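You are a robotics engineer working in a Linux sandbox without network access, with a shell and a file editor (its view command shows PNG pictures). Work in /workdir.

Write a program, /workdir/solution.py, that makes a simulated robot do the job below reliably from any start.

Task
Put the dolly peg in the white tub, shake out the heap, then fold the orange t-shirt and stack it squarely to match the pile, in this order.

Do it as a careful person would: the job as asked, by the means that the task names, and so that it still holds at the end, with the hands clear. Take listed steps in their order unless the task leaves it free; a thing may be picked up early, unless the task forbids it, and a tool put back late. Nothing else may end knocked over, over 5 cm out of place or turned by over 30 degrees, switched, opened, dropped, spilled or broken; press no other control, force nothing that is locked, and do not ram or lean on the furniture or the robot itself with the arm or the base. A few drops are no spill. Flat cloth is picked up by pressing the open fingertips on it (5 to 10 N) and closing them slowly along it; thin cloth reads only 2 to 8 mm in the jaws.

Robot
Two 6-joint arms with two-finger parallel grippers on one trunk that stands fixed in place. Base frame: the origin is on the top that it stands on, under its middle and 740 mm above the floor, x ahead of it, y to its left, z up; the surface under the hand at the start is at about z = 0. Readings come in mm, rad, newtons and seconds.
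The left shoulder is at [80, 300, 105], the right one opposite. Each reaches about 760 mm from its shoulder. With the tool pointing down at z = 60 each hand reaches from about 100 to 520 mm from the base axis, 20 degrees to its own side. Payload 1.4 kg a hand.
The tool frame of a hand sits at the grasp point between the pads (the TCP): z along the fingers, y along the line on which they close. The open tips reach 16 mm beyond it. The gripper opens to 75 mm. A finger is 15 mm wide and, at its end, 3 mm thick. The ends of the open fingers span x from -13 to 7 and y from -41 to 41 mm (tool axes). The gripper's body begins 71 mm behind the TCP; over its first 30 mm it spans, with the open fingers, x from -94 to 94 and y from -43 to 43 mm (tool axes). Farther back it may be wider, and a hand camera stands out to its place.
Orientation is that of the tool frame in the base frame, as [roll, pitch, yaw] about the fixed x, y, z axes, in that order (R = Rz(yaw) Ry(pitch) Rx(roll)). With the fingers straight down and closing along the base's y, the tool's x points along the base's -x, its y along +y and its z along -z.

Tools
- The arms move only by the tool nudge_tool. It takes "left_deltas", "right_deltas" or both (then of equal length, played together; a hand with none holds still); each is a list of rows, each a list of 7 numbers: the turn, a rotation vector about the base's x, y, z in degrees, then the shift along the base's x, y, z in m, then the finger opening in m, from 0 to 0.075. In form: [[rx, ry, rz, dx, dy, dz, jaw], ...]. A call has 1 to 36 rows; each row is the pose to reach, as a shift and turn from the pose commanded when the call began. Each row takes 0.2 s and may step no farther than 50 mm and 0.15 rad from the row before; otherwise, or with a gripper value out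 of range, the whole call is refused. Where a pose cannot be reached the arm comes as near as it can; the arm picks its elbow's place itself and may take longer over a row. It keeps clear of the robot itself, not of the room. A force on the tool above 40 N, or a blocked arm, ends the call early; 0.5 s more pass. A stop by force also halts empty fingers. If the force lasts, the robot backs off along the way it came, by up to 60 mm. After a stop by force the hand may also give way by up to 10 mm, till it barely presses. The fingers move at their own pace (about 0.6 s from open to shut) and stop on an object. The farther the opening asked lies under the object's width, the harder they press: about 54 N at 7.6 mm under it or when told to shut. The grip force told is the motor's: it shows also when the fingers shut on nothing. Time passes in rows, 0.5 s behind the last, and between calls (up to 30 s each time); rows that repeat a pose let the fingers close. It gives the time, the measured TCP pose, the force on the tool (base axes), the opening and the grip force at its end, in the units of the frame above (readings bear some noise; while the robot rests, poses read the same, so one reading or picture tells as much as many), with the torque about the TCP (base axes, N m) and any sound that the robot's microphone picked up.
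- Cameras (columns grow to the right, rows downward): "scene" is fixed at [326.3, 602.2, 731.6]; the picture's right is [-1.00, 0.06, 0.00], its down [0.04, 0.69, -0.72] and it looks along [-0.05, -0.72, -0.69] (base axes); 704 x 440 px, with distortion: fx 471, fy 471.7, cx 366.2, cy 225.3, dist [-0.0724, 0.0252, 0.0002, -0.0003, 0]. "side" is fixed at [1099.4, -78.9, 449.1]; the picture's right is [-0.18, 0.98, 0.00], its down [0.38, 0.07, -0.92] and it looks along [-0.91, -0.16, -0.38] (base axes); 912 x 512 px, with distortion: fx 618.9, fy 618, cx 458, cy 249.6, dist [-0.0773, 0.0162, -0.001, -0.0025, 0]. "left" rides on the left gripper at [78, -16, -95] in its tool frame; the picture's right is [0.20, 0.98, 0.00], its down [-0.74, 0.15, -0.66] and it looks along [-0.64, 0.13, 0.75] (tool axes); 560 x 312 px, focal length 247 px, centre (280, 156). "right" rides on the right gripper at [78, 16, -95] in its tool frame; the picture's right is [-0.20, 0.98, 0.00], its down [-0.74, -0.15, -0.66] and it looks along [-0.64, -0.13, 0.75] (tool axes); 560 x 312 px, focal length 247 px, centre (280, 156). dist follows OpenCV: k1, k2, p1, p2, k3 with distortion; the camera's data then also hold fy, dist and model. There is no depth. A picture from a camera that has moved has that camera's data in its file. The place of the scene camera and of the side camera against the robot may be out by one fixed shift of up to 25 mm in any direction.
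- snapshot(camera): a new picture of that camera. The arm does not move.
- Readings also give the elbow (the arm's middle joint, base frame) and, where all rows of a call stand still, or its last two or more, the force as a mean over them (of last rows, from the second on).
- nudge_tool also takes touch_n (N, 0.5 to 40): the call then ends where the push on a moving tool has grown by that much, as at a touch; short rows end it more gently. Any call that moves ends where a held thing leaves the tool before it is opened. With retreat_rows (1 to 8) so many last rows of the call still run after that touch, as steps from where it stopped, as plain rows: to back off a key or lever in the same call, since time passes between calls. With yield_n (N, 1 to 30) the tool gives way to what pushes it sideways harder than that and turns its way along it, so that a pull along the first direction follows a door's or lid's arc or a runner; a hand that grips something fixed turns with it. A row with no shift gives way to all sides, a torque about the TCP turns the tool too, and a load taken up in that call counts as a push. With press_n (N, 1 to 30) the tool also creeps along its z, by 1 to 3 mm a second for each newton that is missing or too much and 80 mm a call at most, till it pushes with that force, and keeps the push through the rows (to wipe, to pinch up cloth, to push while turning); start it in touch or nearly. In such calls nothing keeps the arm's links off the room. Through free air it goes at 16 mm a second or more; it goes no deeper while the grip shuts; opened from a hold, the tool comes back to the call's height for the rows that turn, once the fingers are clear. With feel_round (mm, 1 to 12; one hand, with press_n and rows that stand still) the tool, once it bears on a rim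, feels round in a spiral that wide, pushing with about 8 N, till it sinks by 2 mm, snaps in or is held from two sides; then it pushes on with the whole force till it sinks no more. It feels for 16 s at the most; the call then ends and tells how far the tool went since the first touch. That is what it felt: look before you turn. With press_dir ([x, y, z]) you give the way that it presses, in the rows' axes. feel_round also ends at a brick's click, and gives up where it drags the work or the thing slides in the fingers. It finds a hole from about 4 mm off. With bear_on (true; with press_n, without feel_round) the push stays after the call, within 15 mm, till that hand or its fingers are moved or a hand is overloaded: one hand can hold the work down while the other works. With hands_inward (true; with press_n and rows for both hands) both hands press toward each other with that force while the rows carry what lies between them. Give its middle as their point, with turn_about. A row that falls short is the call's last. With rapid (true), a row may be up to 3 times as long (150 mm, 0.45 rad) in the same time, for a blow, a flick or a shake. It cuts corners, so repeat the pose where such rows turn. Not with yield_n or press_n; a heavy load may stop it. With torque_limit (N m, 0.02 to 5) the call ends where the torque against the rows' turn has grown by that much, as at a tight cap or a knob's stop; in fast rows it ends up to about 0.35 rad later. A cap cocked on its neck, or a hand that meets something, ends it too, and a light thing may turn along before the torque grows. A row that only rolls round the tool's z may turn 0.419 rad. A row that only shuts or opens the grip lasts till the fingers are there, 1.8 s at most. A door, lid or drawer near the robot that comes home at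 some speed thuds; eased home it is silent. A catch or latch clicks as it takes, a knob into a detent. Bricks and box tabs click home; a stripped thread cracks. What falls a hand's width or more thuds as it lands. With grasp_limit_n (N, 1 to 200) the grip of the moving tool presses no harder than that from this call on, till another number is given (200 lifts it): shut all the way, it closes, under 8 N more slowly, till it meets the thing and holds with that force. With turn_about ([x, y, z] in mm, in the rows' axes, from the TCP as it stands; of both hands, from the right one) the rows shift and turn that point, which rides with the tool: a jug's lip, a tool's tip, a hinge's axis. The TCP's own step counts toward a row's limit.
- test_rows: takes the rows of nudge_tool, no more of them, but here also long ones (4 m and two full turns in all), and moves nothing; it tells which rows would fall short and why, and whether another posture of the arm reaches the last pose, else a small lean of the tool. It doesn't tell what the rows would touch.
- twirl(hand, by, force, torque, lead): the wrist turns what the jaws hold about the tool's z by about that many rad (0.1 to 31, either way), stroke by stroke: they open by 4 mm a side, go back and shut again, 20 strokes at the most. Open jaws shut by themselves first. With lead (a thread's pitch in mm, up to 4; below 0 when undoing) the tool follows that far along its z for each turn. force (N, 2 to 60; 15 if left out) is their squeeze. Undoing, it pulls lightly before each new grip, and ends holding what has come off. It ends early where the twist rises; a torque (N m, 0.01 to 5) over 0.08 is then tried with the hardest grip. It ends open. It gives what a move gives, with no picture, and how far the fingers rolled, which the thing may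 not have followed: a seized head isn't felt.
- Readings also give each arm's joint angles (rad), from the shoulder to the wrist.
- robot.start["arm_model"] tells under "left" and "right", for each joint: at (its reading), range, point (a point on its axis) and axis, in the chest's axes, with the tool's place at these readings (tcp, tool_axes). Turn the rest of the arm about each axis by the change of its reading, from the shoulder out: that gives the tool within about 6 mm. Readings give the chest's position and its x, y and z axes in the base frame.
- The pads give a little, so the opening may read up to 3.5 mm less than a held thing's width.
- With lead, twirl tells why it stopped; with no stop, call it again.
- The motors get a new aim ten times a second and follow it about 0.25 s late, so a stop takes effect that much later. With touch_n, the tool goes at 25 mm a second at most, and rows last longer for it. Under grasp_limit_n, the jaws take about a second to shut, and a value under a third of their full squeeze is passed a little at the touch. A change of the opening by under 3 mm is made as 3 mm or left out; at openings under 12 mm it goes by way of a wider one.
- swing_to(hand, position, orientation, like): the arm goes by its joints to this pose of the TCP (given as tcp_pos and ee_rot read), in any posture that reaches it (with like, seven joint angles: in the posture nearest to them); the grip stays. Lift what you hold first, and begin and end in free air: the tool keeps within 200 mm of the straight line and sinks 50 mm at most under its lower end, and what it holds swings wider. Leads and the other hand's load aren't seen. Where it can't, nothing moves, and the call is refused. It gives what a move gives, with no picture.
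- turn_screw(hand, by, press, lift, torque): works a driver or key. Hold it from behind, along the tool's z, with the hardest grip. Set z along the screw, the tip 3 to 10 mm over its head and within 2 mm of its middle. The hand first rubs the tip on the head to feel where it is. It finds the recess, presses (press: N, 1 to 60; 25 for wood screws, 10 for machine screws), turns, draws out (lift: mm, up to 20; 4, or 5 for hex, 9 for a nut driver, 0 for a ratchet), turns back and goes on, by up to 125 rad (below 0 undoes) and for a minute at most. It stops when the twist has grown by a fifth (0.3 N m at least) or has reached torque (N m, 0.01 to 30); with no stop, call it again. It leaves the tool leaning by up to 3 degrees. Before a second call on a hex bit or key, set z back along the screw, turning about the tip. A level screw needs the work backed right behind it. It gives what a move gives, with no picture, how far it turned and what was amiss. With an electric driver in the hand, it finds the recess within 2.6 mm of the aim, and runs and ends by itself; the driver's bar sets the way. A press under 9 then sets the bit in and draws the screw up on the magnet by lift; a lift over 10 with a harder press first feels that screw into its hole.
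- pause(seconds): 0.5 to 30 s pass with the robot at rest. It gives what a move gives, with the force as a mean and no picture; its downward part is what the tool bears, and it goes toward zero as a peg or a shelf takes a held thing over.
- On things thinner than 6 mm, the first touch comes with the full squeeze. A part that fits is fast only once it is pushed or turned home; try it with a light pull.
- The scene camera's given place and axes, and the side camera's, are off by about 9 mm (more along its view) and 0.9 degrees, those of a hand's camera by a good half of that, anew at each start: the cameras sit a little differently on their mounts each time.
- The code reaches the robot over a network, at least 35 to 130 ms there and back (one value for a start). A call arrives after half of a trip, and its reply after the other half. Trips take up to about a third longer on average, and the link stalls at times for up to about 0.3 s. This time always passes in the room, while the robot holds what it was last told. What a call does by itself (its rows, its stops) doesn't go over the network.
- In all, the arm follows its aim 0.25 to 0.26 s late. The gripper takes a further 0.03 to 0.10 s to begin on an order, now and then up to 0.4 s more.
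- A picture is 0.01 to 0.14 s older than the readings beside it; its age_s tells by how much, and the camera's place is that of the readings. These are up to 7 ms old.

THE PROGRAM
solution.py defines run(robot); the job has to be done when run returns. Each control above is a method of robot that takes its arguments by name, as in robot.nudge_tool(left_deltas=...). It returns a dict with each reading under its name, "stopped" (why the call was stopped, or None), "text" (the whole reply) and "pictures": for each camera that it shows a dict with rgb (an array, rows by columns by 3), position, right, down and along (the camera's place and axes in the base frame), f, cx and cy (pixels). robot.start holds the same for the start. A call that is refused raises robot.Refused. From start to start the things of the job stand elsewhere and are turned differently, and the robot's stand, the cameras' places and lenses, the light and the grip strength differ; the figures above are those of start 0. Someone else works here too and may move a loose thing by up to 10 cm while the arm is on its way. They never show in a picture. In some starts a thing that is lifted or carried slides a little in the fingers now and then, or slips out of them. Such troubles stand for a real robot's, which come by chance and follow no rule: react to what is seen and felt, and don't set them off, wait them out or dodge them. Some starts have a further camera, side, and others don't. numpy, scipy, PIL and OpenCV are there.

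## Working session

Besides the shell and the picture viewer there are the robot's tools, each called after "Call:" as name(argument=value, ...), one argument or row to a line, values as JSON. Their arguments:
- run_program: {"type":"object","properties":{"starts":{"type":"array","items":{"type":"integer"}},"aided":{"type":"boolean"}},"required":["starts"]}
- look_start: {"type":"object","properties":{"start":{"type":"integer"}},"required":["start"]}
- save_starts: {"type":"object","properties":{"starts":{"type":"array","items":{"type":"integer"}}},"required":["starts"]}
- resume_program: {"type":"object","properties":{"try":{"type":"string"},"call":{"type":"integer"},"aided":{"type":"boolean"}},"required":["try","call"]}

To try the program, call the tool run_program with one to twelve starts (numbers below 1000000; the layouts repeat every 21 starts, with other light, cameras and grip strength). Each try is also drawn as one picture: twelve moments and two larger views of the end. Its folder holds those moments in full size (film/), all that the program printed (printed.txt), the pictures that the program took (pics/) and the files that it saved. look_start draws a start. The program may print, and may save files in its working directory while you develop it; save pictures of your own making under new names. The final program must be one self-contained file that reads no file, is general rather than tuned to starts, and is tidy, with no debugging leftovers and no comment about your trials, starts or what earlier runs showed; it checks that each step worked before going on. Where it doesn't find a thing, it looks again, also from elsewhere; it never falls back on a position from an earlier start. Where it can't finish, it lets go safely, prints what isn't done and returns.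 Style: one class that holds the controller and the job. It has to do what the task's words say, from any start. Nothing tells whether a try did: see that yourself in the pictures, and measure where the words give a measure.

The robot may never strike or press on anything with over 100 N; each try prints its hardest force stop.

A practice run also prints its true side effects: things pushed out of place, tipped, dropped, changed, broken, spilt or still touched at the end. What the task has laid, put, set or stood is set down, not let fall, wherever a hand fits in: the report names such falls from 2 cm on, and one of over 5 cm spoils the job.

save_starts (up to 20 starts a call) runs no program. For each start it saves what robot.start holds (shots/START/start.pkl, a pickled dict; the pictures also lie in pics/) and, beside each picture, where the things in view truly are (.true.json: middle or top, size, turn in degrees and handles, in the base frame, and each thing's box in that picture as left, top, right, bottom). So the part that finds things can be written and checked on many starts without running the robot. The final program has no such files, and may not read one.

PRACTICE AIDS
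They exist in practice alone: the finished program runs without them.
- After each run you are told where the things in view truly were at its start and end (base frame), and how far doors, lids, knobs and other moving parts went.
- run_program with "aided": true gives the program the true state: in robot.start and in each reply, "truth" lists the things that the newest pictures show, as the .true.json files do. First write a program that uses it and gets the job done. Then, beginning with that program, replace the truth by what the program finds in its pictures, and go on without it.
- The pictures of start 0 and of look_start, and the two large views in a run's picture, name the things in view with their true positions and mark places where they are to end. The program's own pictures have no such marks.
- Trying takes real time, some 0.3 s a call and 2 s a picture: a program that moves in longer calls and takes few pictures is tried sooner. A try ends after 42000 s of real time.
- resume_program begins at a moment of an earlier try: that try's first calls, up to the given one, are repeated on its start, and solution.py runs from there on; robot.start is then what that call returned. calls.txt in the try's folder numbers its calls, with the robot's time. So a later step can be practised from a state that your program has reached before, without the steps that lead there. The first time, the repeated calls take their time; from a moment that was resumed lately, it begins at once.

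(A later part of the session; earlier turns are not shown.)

```bash
cd /workdir; cat src/50_cloth.py src/60_unfold.py
```

```text
    # ---- Handling cloth ----

    def cloth(self, views):
        """The outline of the orange shirt."""
        found = self.outlines(self.chart(views, ['orange'], 5.0), 4000)
        if not found:
            raise RuntimeError('the shirt was not found')
        return found[0]

    def spot(self, tip, out, offset, axes, play=80.0):
        """A grasp at an offset from a tip of the outline; out leads off the cloth, play lets the tip wander along its edge."""
        out = out / np.linalg.norm(out)
        return {'tip': np.array(tip, float), 'out': out, 'offset': offset - self.depth * out, 'axes': axes, 'play': play}

    def closing(self, hand, point, line):
        """Upright tool axes that close along a line, with the camera on the side that suits the arm."""
        natural = self.heading(point - [BASE_X, SIDE[hand] * BASE_Y]) + PI - 0.45 * SIDE[hand]
        camera = self.heading(line) + PI / 2
        return self.tool(camera + PI * (np.cos(camera - natural) < 0))

    @staticmethod
    def leaning(axes, lean):
        """Tool axes tipped so that the fingers point toward a level vector, by its length in rad."""
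        return Rotation.from_rotvec([lean[1], -lean[0], 0]).as_matrix() @ axes

    def fingertips(self, hand):
        point, axes = self.aim(hand)
        return point + TIP * axes[:, 2]

    def grasps(self, spots, height):
        return self.postures({h: np.append(s['tip'] + s['offset'], height) for h, s in spots.items()},
                             {h: s['axes'] for h, s in spots.items()}, level=True, ahead=TIP)

    def rim(self, view, height):
        """The points of the shirt's outline that a view shows."""
        chart = self.chart([view], ['orange'], height)
        rim = (chart > 0.5) & (cv2.dilate(np.uint8(chart <= 0.5), np.ones((3, 3))) > 0)
        return ORIGIN + CELL * np.argwhere(rim)[:, ::-1]

    def refind(self, hand, spot, height):
        """Finds the tip of a spot anew from close by; the flatter the camera looks at it, the less that counts."""
        view = self.view(hand)
        sight = self.eye(view)[0] - np.append(spot['tip'], height)
        trust = np.interp(sight[2] / np.linalg.norm(sight), [0.5, 0.75], [0, 1])
        points = self.rim(view, height + 5) - spot['tip']
        points = points[np.linalg.norm(points, axis=1) < 50]
        if len(points) >= 10:
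            score = points @ spot['out'] - (points @ spot['out'][::-1].dot(np.diag([-1, 1]))) ** 2 / spot['play']
            spot['tip'] = spot['tip'] + trust * points[score > score.max() - 1.5].mean(0)
        elif trust > 0.5:
            raise Mishap('the cloth is not where it was seen')

    def pinch(self, spots, opening, height=0.0):
        """Presses open fingertips on the cloth, closes them along it and lifts it a little."""
        def raised(by):
            return self.shifted(dict.fromkeys(spots, by * UP), grasps)

        def pressed(postures):
            return {h: q + self.load(h, q, -PINCH * UP) for h, q in postures.items()}

        grasps = self.grasps(spots, height)
        high, low = raised(130), raised(55)
        self.move({h: [high[h], low[h]] for h in spots}, dict.fromkeys(spots, 75.0), step=70, hold=2)
        for hand, spot in spots.items():
            self.refind(hand, spot, height)
        grasps = self.grasps(spots, height)
        self.move(raised(35), dict.fromkeys(spots, opening), rows=2, hold=1)
        legs = raised(16), raised(8), raised(3), pressed(raised(3))
        self.move({h: [leg[h] for leg in legs] for h in spots}, step=22, hold=1)
        for _ in range(3):
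            self.move(pressed(self.shifted({h: (self.place(h) - self.forward(h, grasps[h])[0]) * UP for h in spots}, grasps)))
            try:
                self.move({h: self.goal[h] for h in spots}, dict.fromkeys(spots, 0.0), rows=3, hold=1)
                return self.carry(raised(25))
            except Mishap:
                if not self.state['stopped'] or max(self.jaw[h] for h in spots) == 0:
                    raise
        raise Mishap('the cloth keeps leaving the fingers')

    def carry(self, ways, step=45.0, hold=0):
        """Moves hands that hold cloth."""
        self.move(ways, step=step, hold=hold)
        if min(self.width(h) for h in ways) < 0.4:
            raise Mishap('the cloth is not in the fingers')

    def course(self, waypoints, axes=None):
        """Postures that take the fingertips through waypoints (each a point for every hand).

        The tools keep near to the axes, which are given once or for each waypoint, else near to their present ones.
        """
        near, ways = self.goal, {h: [] for h in waypoints[0]}
        axes = axes or self.axes()
        for points, wanted in zip(waypoints, axes if isinstance(axes, list) else [axes] * len(waypoints)):
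            near = self.postures(points, wanted, near=near, ahead=TIP)
            for hand in ways:
                ways[hand].append(near[hand])
        return ways

    def release(self, opening=45.0, away=None):
        """Lets go of cloth that the hands have brought down, and leaves it upward or by a level shift for each."""
        away = away or dict.fromkeys(HANDS, np.zeros(2))
        self.move({h: self.goal[h] for h in away}, dict.fromkeys(away, opening), hold=1)
        low, high = (self.shifted({h: np.append(part * away[h], z) for h in away}) for part, z in ((0.7, 10), (1, 65)))
        self.move({h: [low[h], high[h]] for h in away})

    def pair(self, x, z, span, y=MIDDLE, turn=0.0):
        """Points for the two hands, a span apart round a middle, side by side unless they are turned."""
        return {h: np.append([x, y] + SIDE[h] * span / 2 * self.unit(PI / 2 + turn), z) for h in HANDS}

    def axes(self):
        return {h: self.aim(h)[1] for h in HANDS}

    def facing(self, lean, turn=0.0, inside=False):
        """Tools side by side that lean toward each other, with the cameras outside or the left one inside."""
        return {'left': self.tool(turn - PI / 2, -lean) if inside else self.tool(turn + PI / 2, lean),
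                'right': self.tool(turn - PI / 2, lean)}

    def stretch(self):
        """Draws the hands apart until the cloth between them is taut; gives their distance."""
        for _ in range(16):
            span = self.place('left')[1] - self.place('right')[1]
            if self.aim('left')[0][1] - self.aim('right')[0][1] > span + 15:
                break
            self.carry(self.shifted({h: np.array([0, 13.0 * SIDE[h], 0]) for h in HANDS}))
        return span

    def shake(self):
        high = {h: self.goal[h] for h in HANDS}
        low = self.shifted(dict.fromkeys(HANDS, np.array([-30.0, 0, -70])))
        self.carry({h: [low[h], low[h], high[h], high[h]] * 2 for h in HANDS}, step=140)

    # ---- Shaking out and spreading ----

    def tip_spot(self, hand, tip, centre):
        out = (tip - centre) / np.linalg.norm(tip - centre)
        return self.spot(tip, out, -16 * out, self.closing(hand, tip, out[::-1] * [-1, 1]))

    def take_tips(self, left, right):
        self.pinch({'left': self.tip_spot('left', left, right), 'right': self.tip_spot('right', right, left)}, 40.0)

    def take_heap(self, outline, anew):
        """Takes the cloth by its two farthest tips or, anew, by one of them and the tip that stands out between.

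        Where they lie close, one is first drawn away.
        """
        hull = cv2.convexHull(outline)[:, 0].astype(float)
        apart = np.linalg.norm(hull[:, None] - hull, axis=-1)
        tips = hull[list(np.unravel_index(apart.argmax(), apart.shape))]
        if anew:
            apex = hull[abs((hull - tips[0]) @ self.unit(self.heading(tips[1] - tips[0]) + PI / 2)).argmax()]
            tips = [apex, max(tips, key=lambda p: np.linalg.norm(p - apex))]
        left, right = sorted(tips, key=lambda p: -p[1] - 0.3 * p[0])
        if np.linalg.norm(left - right) > 350 or anew:
            return self.take_tips(left, right)
        self.move({'right': PARK}, step=90)
        self.pinch({'left': self.tip_spot('left', left, right)}, 40.0)
        toward = np.array([480.0, 160.0]) - right
        left = right + 390 * toward / np.linalg.norm(toward)
        self.carry(self.course([{'left': np.append(left, 50)}]))
        self.move({'right': SURVEY[1]['right']}, step=90, hold=3)
        outline = self.cloth([self.view('right')])
        right = outline[np.linalg.norm(outline - left, axis=1).argmax()]
        self.pinch({'right': self.tip_spot('right', right, left)}, 40.0)

    def hang(self, height, span, inside=False):
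        """Holds the cloth up, draws it taut from a span between the hands and shakes it; gives their distance."""
        left, right = (self.fingertips(h) for h in HANDS)
        first, turn = np.linalg.norm((left - right)[:2]), self.wrap(self.heading(left - right) - PI / 2)
        way, axes = [], []
        if max(left[2], right[2]) < 100:
            way, axes = [{h: self.fingertips(h) + 100 * UP for h in HANDS}], [self.axes()]
        for part in np.linspace(0, 1, 2 + int(abs(turn) / 0.5))[1:]:
            x, y, z, wide = (1 - part) * np.r_[(left + right)[:2] / 2, 150, first] + part * np.array([330, MIDDLE, height, span])
            way.append(self.pair(x, z, wide, y, (1 - part) * turn))
            axes.append(self.facing(0.3, (1 - part) * turn, inside))
        self.carry(self.course(way, axes), step=70)
        span = self.stretch()
        self.shake()
        return span

    def unwind(self, upper, span):
        """Shakes the cloth as it hangs from one hand, so that what is wound round its held edge falls open."""
        lower = HANDS[upper == 'left']
        below = np.array([350, 30 + SIDE[lower] * 0.28 * span, 490 - 0.75 * span])
        ways = self.course([{upper: np.array([x, 30 + SIDE[upper] * 0.17 * span, z]), lower: below}
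                            for x, z in ((385, 490), (315, 400))], self.facing(0.3))
        self.carry({h: way[0] for h, way in ways.items()}, step=70)
        self.carry({h: [low, low, high, high] * 2 for h, (high, low) in ways.items()}, step=140)

    def shake_out(self):
        """Shakes the held cloth and lays it down, drawing it toward the robot."""
        span = self.hang(425, np.linalg.norm(self.place('left') - self.place('right')))
        for hand in HANDS:
            self.unwind(hand, span)
        self.carry(self.course([self.pair(330, 425, span - 10)], self.facing(0.3)), step=70)
        self.shake()
        way = ((530, 320), (510, 250), (390, 120), (265, 20), (215, 5))
        self.carry(self.course([self.pair(x, z, span, 15) for x, z in way], self.facing(0.3)))
        self.release()

    def find_hem(self, outline):
        """The corners of the hem where it lies flat (left, right, as seen from the neck), or None."""
        points = outline.astype(float)
        corners = [int(np.linalg.norm(points - c, axis=1).argmin()) for c in cv2.approxPolyDP(outline, 5, True)[:, 0]]
        best, least = None, 1.0
        for first in corners:
            ring = np.roll(points, -first, 0) - points[first]
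            for last in (np.array(corners) - first) % len(points):
                width = np.linalg.norm(ring[last])
                if not (270 < width < 345 and 45 < last < len(ring) - 90):
                    continue
                along = ring[last] / width
                inward = np.array([along[1], -along[0]])
                sides = np.array([ring[-45], ring[last + 45] - ring[last]])
                sides /= np.linalg.norm(sides, axis=1)[:, None]
                fault = (abs(ring[:last] @ inward).max() / 28) ** 2 + ((1 - sides @ inward) / 0.3).sum()
                if fault < least:
                    best, least = (points[first], points[first] + ring[last]), fault
        return best

    @staticmethod
    def corners(outline, out):
        """The corners (left, right, looking outward) of the end of an outline to which out leads."""
        left = out[::-1] * [-1, 1]
        return [outline[(outline @ (out + side * left)).argmax()].astype(float) for side in (1, -1)]

    def face_up(self, views, outline):
        """Whether the star on the shirt's front shows."""
        inside = cv2.fillPoly(np.zeros(GRID, np.uint8), [np.int32((outline - ORIGIN) / CELL)], 1)
        inside = cv2.distanceTransform(inside, cv2.DIST_L2, 3) * CELL > 30
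        stars = [inside & (self.chart([view], ['pale'], 5.0) > 0.5) for view in views]
        return max(star.sum() for star in stars) * CELL ** 2 > 700

    def take_hem(self, corners):
        """Takes the hem's corners (left, right, looking outward), with the hands facing each other."""
        left = (corners[0] - corners[1]) / np.linalg.norm(corners[0] - corners[1])
        out, sides = left[::-1] * [1, -1], [(corners[0], left), (corners[1], -left)]
        sides = sides if left @ [0.6, 1] > 0 else sides[::-1]
        axes = self.facing(0.25, self.heading(sides[0][1]) - PI / 2)
        self.pinch({hand: self.spot(tip, side + out, -14 * out - 13 * side, axes[hand])
                    for hand, (tip, side) in zip(HANDS, sides)}, 30.0)

    def spread(self, sideways):
        """Shakes the shirt by its hem and lays it down, drawing it toward the robot or to the right; gives that way.

        Taken up again from the side, the shirt has changed hands and so comes to lie on its other face.
        """
        span = self.hang(455, 250.0)
        if sideways:
            way = ((360, 50, 445, 0.5), (375, 60, 430, 1.0), (380, 85, 390, 1.45), (375, 115, 290, 1.5),
                   (360, 100, 200, 1.5), (350, 20, 105, 1.5), (345, -40, 30, 1.5), (345, -65, 8, 1.5))
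        else:
            way = ((515, 85, 455, 0), (622, 85, 425, 0), (608, 85, 370, 0), (480, 75, 245, 0), (340, 60, 115, 0),
                   (230, 48, 30, 0), (182, MIDDLE, 8, 0))
        self.carry(self.course([self.pair(x, z, span, y, turn) for x, y, z, turn in way],
                               [self.facing(0.3, turn) for *_, turn in way]))
        self.release()
        return self.unit(PI + way[-1][3])

    def put_down(self):
        """After a mishap: lays out across the table what a hand still holds, and lets go."""
        held = [h for h in HANDS if self.jaw[h] == 0 and self.width(h) > 0.4]
        try:
            if len(held) == 1 and self.aim(held[0])[0][2] > 100:
                hand, other = held[0], HANDS[held[0] == 'left']
                self.move({other: PARK}, step=90)
                way = [{hand: np.array([370, MIDDLE + SIDE[hand] * y, z])}
                       for y, z in ((-70, 380), (-70, 250), (110, 80), (200, 8))]
                self.move(self.course(way, self.facing(0.3)), step=45)
            elif held:
                self.move(self.course([{h: np.append(self.fingertips(h)[:2], 8) for h in held}]), step=45)
            self.release()
        except Mishap:
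            self.set_jaws(dict.fromkeys(HANDS, 45.0))

    def lies_flat(self, outline):
        shirt = self.measure(outline)
        return 280 < shirt['width'] < 340 and shirt['length'] > 370 and cv2.contourArea(outline) > 118000

    def flatten(self):
        """Shakes the shirt out and spreads it until it lies flat on its back with the neck far; gives its outline."""
        drawn, shakes, spreads = None, 0, 0
        for _ in range(14):
            try:
                views = self.survey()
                outline = self.cloth(views)
                neck_far = drawn is not None and drawn[0] < -0.7
                face_down = neck_far and not self.face_up(views, outline)
                if neck_far and not face_down and self.lies_flat(outline):
                    return outline
                hem = self.find_hem(outline) if drawn is None else self.corners(outline, drawn)
                if shakes and spreads < 5 and hem and 240 < np.linalg.norm(hem[0] - hem[1]) < 350:
                    spreads, self.depth = spreads + 1, 3.0 * (spreads % 3)
                    self.take_hem(hem)
                    drawn = None
                    drawn = self.spread(face_down)
                else:
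                    drawn, spreads = None, 0
                    self.take_heap(outline, shakes % 2)
                    self.shake_out()
                    shakes += 1
            except Mishap:
                self.put_down()
        raise RuntimeError('the shirt did not come to lie flat')
```

```bash
cd /workdir; cat src/70_fold.py; cat dev/strokes.py dev/res.py dev/endv.py dev/sv.py dev/times.py dev/ed.py
```

```text
    # ---- Folding ----

    def measure(self, outline):
        """The frame of a shirt that lies with its neck far: the hem's middle, the axes (left, ahead), the outline in them."""
        points, turn = outline.astype(float), 0.0
        for _ in range(3):
            axes = np.array([self.unit(turn + PI / 2), self.unit(turn)])
            u, v = axes @ points.T
            collar = np.mean([points[(v + 0.15 * side * u).argmax()] for side in (1, -1)], 0)
            band = (v > v.min() + 60) & (v < v.min() + 160)
            if band.sum() < 20:
                raise Mishap('the shirt does not lie as it should')
            middle = (u[band].min() + u[band].max()) / 2
            sides = [np.median(u[band & side]) for side in (u > middle, u < middle)]
            turn = self.heading(collar - np.array([np.mean(sides), v.min() + 110]) @ axes)
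        hem = np.median(np.append(v[(v < v.min() + 60) & (abs(u - middle) < 70)], v.min()))
        return {'origin': np.array([np.mean(sides), hem]) @ axes, 'axes': axes,
                'width': sides[0] - sides[1], 'length': collar @ axes[1] - hem}

    def side(self, outline, out):
        """The middle of the straight side of an outline to which out leads, and the direction square to that side."""
        left = out[::-1] * [-1, 1]
        u, v = outline @ left, outline @ out
        stations = np.linspace(u.min(), u.max(), 24)[3:-3]
        reach = np.array([v[abs(u - s) < 4].max() for s in stations])
        slope = np.median((reach[9:] - reach[:9]) / (stations[9:] - stations[:9]))
        middle = stations.mean() * left + np.median(reach - slope * (stations - stations.mean())) * out
        return middle, (out - slope * left) / np.hypot(1, slope)

    @staticmethod
    def crossing(outline, point, along):
        """Where a line enters and leaves an outline; the end to which it leads comes first."""
        v = ((outline - point) @ along)[abs((outline - point) @ (along[::-1] * [-1, 1])) < 3]
        if len(v) < 2:
            raise Mishap('the shirt does not lie as it should')
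        return point + v.max() * along, point + v.min() * along

    def take_line(self, ends, axes, opening, inward):
        """Takes the ends (for the left hand, for the right) of a line across the shirt; gives the distance of the hands."""
        out = (ends[0] - ends[1]) / np.linalg.norm(ends[0] - ends[1])
        self.pinch({h: self.spot(end, SIDE[h] * out, -inward * SIDE[h] * out, axes[h], 8.0) for h, end in zip(HANDS, ends)}, opening)
        return np.linalg.norm(self.fingertips('left') - self.fingertips('right'))


    def halve(self, outline):
        """Hangs the shirt from the line across its middle and lays it down on its lower half, collar to the left."""
        shirt = self.measure(outline)
        left, ahead = shirt['axes']
        ends = self.crossing(outline, shirt['origin'] + (shirt['length'] - self.P['top']) * ahead, left)
        span = self.take_line(ends, self.facing(0.25, self.heading(ahead)), 42.0, 22.0) + 6
        way = ((370, 45, 120, 0), (370, 45, 270, 0), (360, 70, 270, 0.5), (350, 120, 270, 1.0), (335, 200, 265, 1.5))
        self.carry(self.course([self.pair(x, z, span, y, turn) for x, y, z, turn in way],
                               [self.facing(0.3, turn) for *_, turn in way]), hold=2)
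        way = ((335, 240, 225), (340, 190, 175), (346, 115, 145), (352, 50, 80), (356, 0, 35), (360, -40, 8))
        self.carry(self.course([self.pair(x, z, span, y, 1.55) for x, y, z in way], self.facing(0.3, 1.55)), step=35)
        self.release(40.0)

    def take_side(self, outline):
        """Takes the halved shirt by the ends of the line on which its near side is to be folded; gives their distance."""
        middle, out = self.side(outline, self.unit(-PI / 2))
        turn = self.heading(-out) - PI / 2
        centre = np.mean(self.crossing(outline, middle - 30 * out, self.unit(turn)), 0)
        ends = self.crossing(outline, centre - self.P['off'] * self.unit(turn), -out)
        return self.take_line(ends, self.side_axes(turn), *self.P['grip']) + 6

    def side_axes(self, turn):
        axes = self.facing(0.3, turn)
        if self.P['cross']:
            axes['left'] = self.leaning(self.tool(turn + PI), -0.15 * self.unit(turn + PI / 2))
        return axes

    def lay_on(self, outline, pile):
        """Lets the halved shirt down on the pile, to and fro, so that both its sides come to lie under its middle."""
        span, turn = self.take_side(outline), pile['along'] - PI / 2
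        x, y = np.mean([self.fingertips(h)[:2] for h in HANDS], 0)
        way = [self.pair(x + ahead, z, span, y - aside) for ahead, aside, z in ((30, 0, 110), (85, 0, 270), (95, 25, 375))]
        self.carry(self.course(way, self.side_axes(0.0)))
        top, end = self.P['turn'], self.P['end']
        far = end + top + self.P['pull']
        way = ((far - 165, top + 165), (far - 80, top + 72), (far - 10, top + 15), (far, top), (far - 60, top - 36),
               (end + 68, 70), (end + 33, 45), (end, 22))
        way = [(*(pile['centre'] + ahead * self.unit(turn)), PILE + z) for ahead, z in way]
        ways = self.course([self.pair(x, z, span, y, turn) for x, y, z in way], self.side_axes(turn))
        self.carry({h: way[0] for h, way in ways.items()}, hold=3)
        self.carry({h: way[1:] for h, way in ways.items()}, step=30, hold=1)
        self.settle(HANDS)
        self.release(36.0)
"""strokes.py RUN [starts]: pile after each stroke: blue, white-blue, orange edges in the blue's frame"""
import sys,glob,re,os,numpy as np
run=sys.argv[1]; only=sys.argv[2:]
for d in sorted(glob.glob(f'/workdir/runs/{run}_*'),key=lambda d:int(d.split('start')[-1].split('_')[0])):
    k=d.split('start')[-1]
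    if only and k not in only: continue
    print('--',k); cur=None; zs=[]; home=None
    for l in open(d+'/log.txt'):
        if l.startswith('HOME'): print(l.strip())
        if l.startswith('STROKE'): cur=' '.join(l.split()[1:2]+l.split()[3:]); zs=[]
        m=re.match(r'\[\d+\] shove<.*\|r \(([-\d]+),([-\d]+),([-\d]+)\).*F\(([-\d]+),([-\d]+),([-\d]+)\) w=([\d.]+)',l)
        if m: zs.append(m[3]); w=m[7]
        if l.startswith('TRUE') and (cur or 'laid' in l):
            g=lambda n:(lambda m:np.array([*eval(m[1]),float(m[2])]) if m else np.full(3,np.nan))(re.search(n+r' (\S+) (\S+)',l))
            b,wh=g('blue'),g('white'); a=np.radians(b[2]); A=np.array([[np.cos(a),np.sin(a)],[-np.sin(a),np.cos(a)]]); s=''
            if (cur is None or cur.startswith('shove')) and 'orange' in l:
                o=np.array([(np.array(eval(m))[:2]-b[:2])@A.T for m in re.findall(r'\([-\d,]+\)',l.split('orange')[1])[:4]]); x=np.sort(o[:,0]); y=np.sort(o[:,1])
                s=f'orange {x[:2].mean():.0f}..{x[2:].mean():.0f} {y[:2].mean():.0f}..{y[2:].mean():.0f}'+(f' w{w[:2]} z '+' '.join(zs[1:-1]) if zs else '')
            if cur is None or cur.startswith('shove') or os.environ.get('IN'): print(cur or 'laid','-> blue %.0f,%.0f,%.0f'%tuple(b),'white %+.0f,%+.0f,%+.0f'%(*((wh-b)[:2]@A.T),(wh-b)[2]),s)
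            cur=None
"""res.py RUN: halved shirt, packet on the pile, numbers in the pile's frame"""
import sys; sys.path.insert(0,'/workdir/dev')
from sv import *
import re
run=sys.argv[1]; only=sys.argv[2:]; ims=[];labs=[]; show=os.environ.get('W','hp')
def nums(s): return [np.array(eval(m),float) for m in re.findall(r'\([-\d,]+\)',s)]
for d in sorted(glob.glob(f'/workdir/runs/{run}_*'),key=lambda d:int(d.split('start')[-1].split('_')[0])):
    r=d.split('/')[-1]; k=r.split('start')[-1]
    if only and k not in only: continue
    L=open(d+'/log.txt').read().split('\n'); var=open(d+'/printed.txt').readline().strip().split(',cap')[0]
    def look(i): 
        l=[l for l in L[i:] if l.startswith('LOOK')]; return int(l[0].split()[1]) if l else None
    def add(call,X,Y,z,lab,s):
        f=glob.glob(f'{d}/p{call+1:03d}_side.pkl'); vs=views(r,call,6); T=(P(f[0])['truth'] if f else vs[-1]['truth']) or []
        ims.append(disp(fused(offline(r,call),vs,z),X,Y,s,T)); labs.append(lab)
    rel=lambda m:[i for i,l in enumerate(L) if re.match(r'RELEASE \d+ '+m,l)]
    if 'f' in show and rel('halve'):
        c=[int(l.split()[1]) for l in L[:rel('halve')[0]] if l.startswith('LOOK')][-1]; add(c,(100,620),(-210,310),5,f'{k} flat',1.0)
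    if 'h' in show and rel('halve') and look(rel('halve')[-1]): add(look(rel('halve')[-1]),(100,620),(-190,330),8,f'{k} {var}',1.0)
    for i in rel('lay_on'):
        t=[l for l in L[i:] if l.startswith('TRUE laid')]
        if not t: continue
        t=t[0]; m=re.search(r'blue (\S+) (\S+)',t); c=np.array(eval(m[1]),float); a=np.radians(float(m[2])); A=np.array([Job.unit(a),Job.unit(a+PI/2)])
        o=[(p[:2]-c)@A.T for p in nums(t.split('orange')[1])]; box=np.array(o[:4])
        w=[l for l in L[:i] if 'pinch<take_line' in l][-1]; seen=[l for l in L[:i] if l.startswith('LAY')][-1]
        print(k,var,'w',re.findall(r'w=([\d.]+)',w),'seen-true',I(nums(seen)[0]-c),'box',*map(I,box),'neck',I(o[4]),'hem',I(o[5]),I(o[6]),'sl',I(o[7]),I(o[8]),'top',t.split()[-1])
        if 'p' in show and look(i): add(look(i),(c[0]-185,c[0]+185),(c[1]-185,c[1]+185),52,f'{k} laid',1.4)
if ims: montage(ims,'/workdir/view/a.png',min(len(ims),int(os.environ.get('C',6))),None,labs)
"""endv.py RUN [starts]: crops of the last scene/side pictures round the blue shirt"""
import sys; sys.path.insert(0,'/workdir/dev')
from sv import *
run=sys.argv[1]; only=sys.argv[2:]; ims=[];labs=[]; H=int(os.environ.get('H',300))
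for d in sorted(glob.glob(f'/workdir/runs/{run}_*'),key=lambda d:int(d.split('start')[-1].split('_')[0])):
    k=d.split('start')[-1]
    if only and k not in only: continue
    for cam in os.environ.get('K','scene,side').split(','):
        f=sorted(glob.glob(f'{d}/p*_{cam}.pkl'))
        if not f: continue
        p=P(f[-1]); t=[t for t in p['truth'] or [] if t['name'].startswith('orange')]
        if not t: continue
        e=np.array(t[0]['centre'])-[0,0,12]-p['position']; z=e@p['along']; c=(float(p['cx']+p['f']*(e@p['right'])/z),float(p['cy']+p['f']*(e@p['down'])/z)); w=int(190*p['f']/z)
        im=cv2.getRectSubPix(np.ascontiguousarray(p['rgb'][...,::-1]),(2*w,int(1.6*w)),c); ims.append(cv2.resize(im,(int(H*1.25),H),interpolation=cv2.INTER_CUBIC)); labs.append(f'{k} {cam}')
montage(ims,'/workdir/view/a.png',min(len(ims),int(os.environ.get('C',4))),None,labs)
"""sv.py run:call ... : fused survey (4 views ending at or before call) with outline"""
import sys; sys.path.insert(0,'/workdir/dev')
from show import *
def views(run,call=999,n=6):
    fs=[f for f in sorted(glob.glob(f'/workdir/runs/{run}/p*.pkl')) if int(f.split('/')[-1][1:4])<=call and f.endswith(('left.pkl','right.pkl'))]
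    return [asview(f) for f in fs[-n:]]
def fused(j,vs,z=5):
    r,c=np.indices(GRID); x,y=ORIGIN[0]+CELL*c,ORIGIN[1]+CELL*r; tot=np.zeros(GRID+(3,)); W=np.zeros(GRID)
    for v in vs:
        e=j.eye(v)[0]; im=j.from_above(v,np.where(j.hidden(v)[...,None],np.nan,v['rgb']),z); w=np.isfinite(im[...,0])/((x-e[0])**2+(y-e[1])**2+e[2]**2)**6*1e30
        tot+=np.nan_to_num(im)*w[...,None]; W+=w
    return tot/np.maximum(W,1e-30)[...,None]
if __name__=='__main__':
    ims=[]; k=float(os.environ.get('S',1)); X=eval(os.environ.get('X','(60,720)')); Y=eval(os.environ.get('Y','(-340,400)'))
    for a in sys.argv[1:]:
        run,call,n=(a.split(':')+['',''])[:3]; j=offline(run); vs=views(run,int(call or 999),int(n or 6))
        try: o=j.cloth(vs); hem=j.find_hem(o) or []
        except RuntimeError: o=np.zeros((1,2)); hem=[]
        ims.append(disp(fused(j,vs),X,Y,k,vs[-1]['truth'],hem,[o] if os.environ.get('O') else []))
    montage(ims,'/workdir/view/a.png',min(len(ims),max(1,1650//ims[0].shape[1])),None,sys.argv[1:])
import re,sys,glob
for d in sorted(glob.glob(f'/workdir/runs/{sys.argv[1]}_*'),key=lambda d:int(d.split('start')[-1].split('_')[0])):
    t=0; out=[]
    for l in open(d+'/log.txt'):
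        m=re.search(r' t=\d+/(\d+)',l)
        if m: t=int(m[1])
        if l.startswith('RELEASE'): out.append(f'{l.split()[2][:6]} {t}')
        if l.startswith('MISHAP'): out.append('!')
    print(d.split('start')[-1],*out,'end',t)
def sub(f,a,b):
    f=f if f.startswith(('/','dev','sol')) else '/workdir/src/'+[g for g in sorted(__import__('os').listdir('/workdir/src')) if g.startswith(f)][0]
    s=open(f).read(); assert s.count(a)==1,(f,s.count(a),a); open(f,'w').write(s.replace(a,b))
def method(f,name,text):
    """replaces (or appends) a method"""
    import re,os
    f='/workdir/src/'+[g for g in sorted(os.listdir('/workdir/src')) if g.startswith(f)][0]
    s=open(f).read(); m=re.search(r'(    @staticmethod\n)?    def '+name+r'\(.*?(?=\n    (def |@|# -)|\Z)',s,re.S)
    text=text.strip('\n')+'\n' if text else ''
    s=s[:m.start()]+text+s[m.end()+(0 if text else 1):] if m else s+'\n'+text
    open(f,'w').write(s)
```

Call:
run_program(
  starts=[0,3,7,11,13,20],
  aided=true,
)

```text
start 0: the program ran to its end; ended at 286 s after 249 calls; force stops 0; side effects: tee pile was pushed out of place; tee pile was pushed out of place; picture: runs/050_start0/film.png
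truly, at the start (base frame, mm): dolly peg middle [442.0, -236.0, 9.0], turned -20.0 degrees; dolly tub top [552.0, -265.0, 4.0], turned -1.0 degrees; orange t-shirt middle [254.0, -203.0, 32.0], its own corners (two of the hem, then the upper outer ends) [[250.0, -124.0, 1.0], [259.0, -196.0, 1.0], [156.0, -252.0, 1.0], [331.0, -148.0, 1.0]], the middle of its top edge [232.0, -287.0, 5.0], 21% lying open; white tub middle [552.0, -265.0, 23.0], turned -1.0 degrees; folded blue t-shirt middle [807.0, -180.0, 31.0], turned -5.0 degrees; folded white t-shirt middle [819.0, -182.0, 10.0], turned -7.0 degrees
truly, at the end (base frame, mm): dolly peg middle [449.0, -239.0, 9.0], turned -1.0 degrees; dolly tub top [532.0, -260.0, 4.0], turned -1.0 degrees; orange t-shirt middle [255.0, -203.0, 31.0], its own corners (two of the hem, then the upper outer ends) [[250.0, -124.0, 1.0], [259.0, -196.0, 1.0], [156.0, -252.0, 1.0], [331.0, -148.0, 1.0]], the middle of its top edge [232.0, -287.0, 5.0], 21% lying open; folded white t-shirt middle [713.0, -287.0, 10.0], turned 23.0 degrees; folded blue t-shirt middle [873.0, -199.0, 10.0], turned 20.0 degrees; white tub middle [532.0, -260.0, 23.0], turned -1.0 degrees
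low=12,push=3.5
247 RuntimeError('the tub could not be moved')

start 3: the program ran to its end; ended at 196 s after 174 calls; force stops 0; side effects: dolly tub was pushed out of place; tee pile was pushed out of place; picture: runs/050_start3/film.png
truly, at the start (base frame, mm): dolly peg middle [444.0, -224.0, 9.0], turned 10.0 degrees; dolly tub top [545.0, -240.0, 4.0], turned -1.0 degrees; orange t-shirt middle [254.0, -203.0, 32.0], its own corners (two of the hem, then the upper outer ends) [[250.0, -124.0, 1.0], [259.0, -196.0, 1.0], [156.0, -252.0, 1.0], [331.0, -148.0, 1.0]], the middle of its top edge [232.0, -287.0, 5.0], 21% lying open; white tub middle [545.0, -240.0, 23.0], turned -1.0 degrees; folded blue t-shirt middle [812.0, -163.0, 31.0], turned 30.0 degrees
truly, at the end (base frame, mm): dolly peg middle [449.0, -220.0, 9.0], turned 9.0 degrees; dolly tub top [434.0, 75.0, 4.0], turned -1.0 degrees; orange t-shirt middle [255.0, -203.0, 30.0], its own corners (two of the hem, then the upper outer ends) [[250.0, -124.0, 1.0], [259.0, -196.0, 1.0], [156.0, -252.0, 1.0], [331.0, -148.0, 1.0]], the middle of its top edge [232.0, -287.0, 5.0], 21% lying open; white tub middle [434.0, 75.0, 23.0], turned -1.0 degrees
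low=8,push=3.5
172 RuntimeError('the pile was not found')

start 7: the program ran to its end; ended at 305 s after 247 calls; force stops 0; side effects: tee pile tipped; tee pile on the floor; tee pile was pushed out of place; tee pile was pushed out of place; picture: runs/050_start7/film.png
truly, at the start (base frame, mm): dolly peg middle [435.0, -298.0, 9.0], turned -18.0 degrees; dolly tub top [536.0, -287.0, 4.0], turned 0.0 degrees; orange t-shirt middle [254.0, -203.0, 32.0], its own corners (two of the hem, then the upper outer ends) [[250.0, -124.0, 1.0], [259.0, -196.0, 1.0], [156.0, -252.0, 1.0], [331.0, -148.0, 1.0]], the middle of its top edge [232.0, -287.0, 5.0], 21% lying open; white tub middle [536.0, -287.0, 23.0], turned 0.0 degrees; folded blue t-shirt middle [745.0, -189.0, 31.0], turned 17.0 degrees; folded white t-shirt middle [749.0, -187.0, 10.0], turned 14.0 degrees
truly, at the end (base frame, mm): dolly peg middle [427.0, -298.0, 9.0], turned -6.0 degrees; dolly tub top [536.0, -285.0, 4.0], turned 0.0 degrees; orange t-shirt middle [254.0, -203.0, 32.0], its own corners (two of the hem, then the upper outer ends) [[250.0, -124.0, 1.0], [259.0, -196.0, 1.0], [156.0, -252.0, 1.0], [331.0, -148.0, 1.0]], the middle of its top edge [232.0, -287.0, 5.0], 21% lying open; white tub middle [536.0, -285.0, 23.0], turned 0.0 degrees; folded blue t-shirt middle [726.0, -172.0, 10.0], turned -1.0 degrees
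low=12,push=3.5

start 11: the program ran to its end; ended at 178 s after 154 calls; force stops 0; side effects: tee pile was pushed out of place; picture: runs/050_start11/film.png
truly, at the start (base frame, mm): dolly peg middle [450.0, -237.0, 9.0], turned 7.0 degrees; dolly tub top [557.0, -298.0, 4.0], turned 8.0 degrees; orange t-shirt middle [236.0, -197.0, 32.0], its own corners (two of the hem, then the upper outer ends) [[240.0, -276.0, 1.0], [231.0, -204.0, 1.0], [334.0, -148.0, 1.0], [159.0, -252.0, 1.0]], the middle of its top edge [258.0, -113.0, 5.0], 21% lying open; white tub middle [557.0, -298.0, 23.0], turned 8.0 degrees; folded blue t-shirt middle [777.0, -220.0, 31.0], turned 28.0 degrees; folded white t-shirt middle [788.0, -218.0, 10.0], turned 25.0 degrees
truly, at the end (base frame, mm): dolly peg middle [450.0, -237.0, 9.0], turned 7.0 degrees; dolly tub top [540.0, -292.0, 4.0], turned 7.0 degrees; orange t-shirt middle [236.0, -197.0, 32.0], its own corners (two of the hem, then the upper outer ends) [[240.0, -276.0, 1.0], [231.0, -204.0, 1.0], [334.0, -148.0, 1.0], [159.0, -252.0, 1.0]], the middle of its top edge [258.0, -113.0, 5.0], 21% lying open; white tub middle [540.0, -292.0, 23.0], turned 7.0 degrees; folded white t-shirt middle [723.0, -296.0, 10.0], turned 63.0 degrees; folded blue t-shirt middle [809.0, -215.0, 28.0], turned 52.0 degrees
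low=8,push=3.5

start 13: the program ran to its end; ended at 226 s after 190 calls; force stops 0; side effects: tee pile was pushed out of place; tee pile was pushed out of place; picture: runs/050_start13/film.png
truly, at the start (base frame, mm): dolly peg middle [452.0, -244.0, 9.0], turned 11.0 degrees; dolly tub top [550.0, -255.0, 4.0], turned 4.0 degrees; orange t-shirt middle [254.0, -203.0, 32.0], its own corners (two of the hem, then the upper outer ends) [[250.0, -124.0, 1.0], [259.0, -196.0, 1.0], [156.0, -252.0, 1.0], [331.0, -148.0, 1.0]], the middle of its top edge [232.0, -287.0, 5.0], 21% lying open; white tub middle [550.0, -255.0, 23.0], turned 4.0 degrees; folded blue t-shirt middle [734.0, -267.0, 31.0], turned 7.0 degrees; folded white t-shirt middle [738.0, -265.0, 10.0], turned 4.0 degrees
truly, at the end (base frame, mm): dolly peg middle [452.0, -244.0, 9.0], turned 11.0 degrees; dolly tub top [536.0, -248.0, 4.0], turned 4.0 degrees; orange t-shirt middle [254.0, -203.0, 32.0], its own corners (two of the hem, then the upper outer ends) [[250.0, -124.0, 1.0], [259.0, -196.0, 1.0], [156.0, -252.0, 1.0], [331.0, -148.0, 1.0]], the middle of its top edge [232.0, -287.0, 5.0], 21% lying open; white tub middle [536.0, -248.0, 23.0], turned 4.0 degrees
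low=12,push=3.5
188 RuntimeError('the tub was not found')

start 20: the program ran to its end; ended at 247 s after 211 calls; force stops 0; side effects: dolly tub was pushed out of place; tee pile was pushed out of place; picture: runs/050_start20/film.png
truly, at the start (base frame, mm): dolly peg middle [435.0, -228.0, 9.0], turned -7.0 degrees; dolly tub top [549.0, -244.0, 4.0], turned 3.0 degrees; orange t-shirt middle [254.0, -203.0, 32.0], its own corners (two of the hem, then the upper outer ends) [[250.0, -124.0, 1.0], [259.0, -196.0, 1.0], [156.0, -252.0, 1.0], [331.0, -148.0, 1.0]], the middle of its top edge [232.0, -287.0, 5.0], 21% lying open; white tub middle [549.0, -244.0, 23.0], turned 3.0 degrees; folded blue t-shirt middle [800.0, -194.0, 31.0], turned 35.0 degrees; folded white t-shirt middle [811.0, -192.0, 10.0], turned 33.0 degrees
truly, at the end (base frame, mm): dolly peg middle [443.0, -230.0, 9.0], turned -19.0 degrees; dolly tub top [551.0, -257.0, 17.0], turned 2.0 degrees; orange t-shirt middle [254.0, -203.0, 32.0], its own corners (two of the hem, then the upper outer ends) [[250.0, -124.0, 1.0], [259.0, -196.0, 1.0], [156.0, -252.0, 1.0], [331.0, -148.0, 1.0]], the middle of its top edge [232.0, -287.0, 5.0], 21% lying open; white tub middle [547.0, -257.0, 35.0], turned 2.0 degrees
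low=8,push=3.5
209 RuntimeError('the tub was not found')
```

```bash
cd /workdir; python3 dev/strokes.py 050
```

```text
-- 0
HOME (812,-165) 88 (228,184)
laid -> blue 533,-185,-2 white +13,-1,-3 orange -356..-205 -103..60
shove (535,-177) 90 (224,184) -> blue 638,-184,-1 white -71,-3,-3 orange -463..-309 -100..61 w0. z 11 12 30 28 28 29 30
shove (640,-176) 90 (222,182) -> blue 738,-175,-2 white -128,-8,-1 orange -561..-410 -121..43 w0. z 23 22 24 23 23 24 23
shove (738,-164) 90 (222,166) -> blue 806,-173,-3 white -176,-12,-1 orange -626..-478 -136..31 w0. z 23 24 24 25 25 28
-- 3
HOME (827,-152) 122 (223,186)
laid -> blue 518,-194,12 white +4,+1,-3 orange -354..-168 -9..114
shove (526,-188) 103 (220,186) -> blue 620,-191,0 white -71,+1,+5 orange -446..-290 -85..74 w0. z 4 10 26 28 26 25 28
shove (628,-185) 91 (218,183) -> blue 703,-153,31 white -74,+7,-4 orange -517..-301 162..228 w0. z 23 23 24 24 24 25 25
shove (714,-144) 122 (220,185) -> blue nan,nan,nan white +nan,+nan,+nan orange nan..nan nan..nan w0. z 24 23 25 25 25 26 22
-- 7
HOME (743,-187) 109 (218,183)
laid -> blue 531,-177,3 white +8,+1,-3 orange -362..-198 -80..70
shove (526,-177) 93 (219,181) -> blue 639,-175,11 white -93,+16,-11 orange -476..-292 -10..115 w0. z 11 12 30 32 31 32 31
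shove (635,-173) 102 (225,174) -> blue 738,-169,-2 white -190,-14,+1 orange -560..-410 -127..37 w0. z 16 15 27 28 28 30 31
shove (728,-173) 91 (204,172) -> blue 734,-171,-1 white -193,-7,+2 orange -559..-405 -115..46 w0. z 16 17 33 17
shove (723,-173) 90 (212,172) -> blue 733,-171,-1 white -200,-7,+2 orange -558..-404 -115..46 w0. z 16 16 32 20
shove (722,-174) 90 (206,170) -> blue 732,-171,-1 white -200,-7,+2 orange -557..-403 -115..46 w0. z 16 15 32 26
shove (722,-173) 91 (203,172) -> blue 725,-171,-1 white -192,-7,+2 orange -550..-396 -115..47 w0. z 16 15 31 21
shove (716,-173) 91 (207,172) -> blue 725,-171,-1 white -194,-8,+2 orange -550..-396 -115..47 w0. z 15 16 33 17 30
shove (715,-174) 91 (204,171) -> blue 725,-171,-1 white -195,-8,+1 orange -550..-396 -115..47 w0. z 16 15 31 21 30
shove (716,-173) 91 (206,173) -> blue 725,-172,-1 white -195,-8,+1 orange -550..-396 -114..48 w0. z 16 15 35 17 31
shove (715,-173) 91 (206,170) -> blue 725,-172,-1 white -195,-8,+0 orange -550..-396 -114..48 w0. z 15 15 33 17 33
-- 11
HOME (771,-214) 120 (224,187)
laid -> blue 545,-178,16 white +4,+1,-3 orange -399..-205 6..115
shove (532,-177) 106 (221,185) -> blue 640,-198,-2 white -92,+19,+15 orange -477..-326 -101..63 w0. z 4 11 25 26 23 25 26
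shove (629,-196) 89 (220,184) -> blue 722,-178,22 white -96,+32,+5 orange -560..-356 114..202 w0. z 21 20 23 21 22 23 23
shove (711,-176) 114 (226,169) -> blue 758,-190,25 white -99,+42,-1 orange -581..-372 169..246 w0. z 22 22 23 22 23 22
-- 13
HOME (732,-282) 98 (223,186)
laid -> blue 540,-169,6 white +7,+1,-2 orange -376..-203 -68..73
shove (535,-180) 95 (219,185) -> blue 624,-211,-21 white -85,+12,+24 orange -397..-308 -222..-18 w0. z 10 14 27 31 27 28 30
shove (620,-224) 69 (222,184) -> blue 706,-223,5 white -104,+38,+7 orange -535..-365 -6..138 w0. z 24 24 25 24 25 25 25
shove (702,-238) 96 (226,172) -> blue 735,-231,8 white -116,+53,+2 orange -562..-385 34..169 w0. z 25 24 25 26 25
-- 20
HOME (796,-202) 126 (221,184)
laid -> blue 560,-173,21 white +8,+0,-3 orange -398..-195 42..134
shove (550,-182) 109 (219,184) -> blue 666,-182,3 white -99,+17,+15 orange -497..-332 -68..82 w0. z 7 10 26 27 26 26 28
shove (658,-194) 94 (225,172) -> blue 765,-168,29 white -148,+86,-8 orange -570..-356 191..256 w0. z 19 18 20 20 18 19 19
shove (757,-179) 119 (216,172) -> blue 787,-160,24 white -155,+69,+1 orange -608..-400 144..225 w0. z 18 17 22 23 22
```

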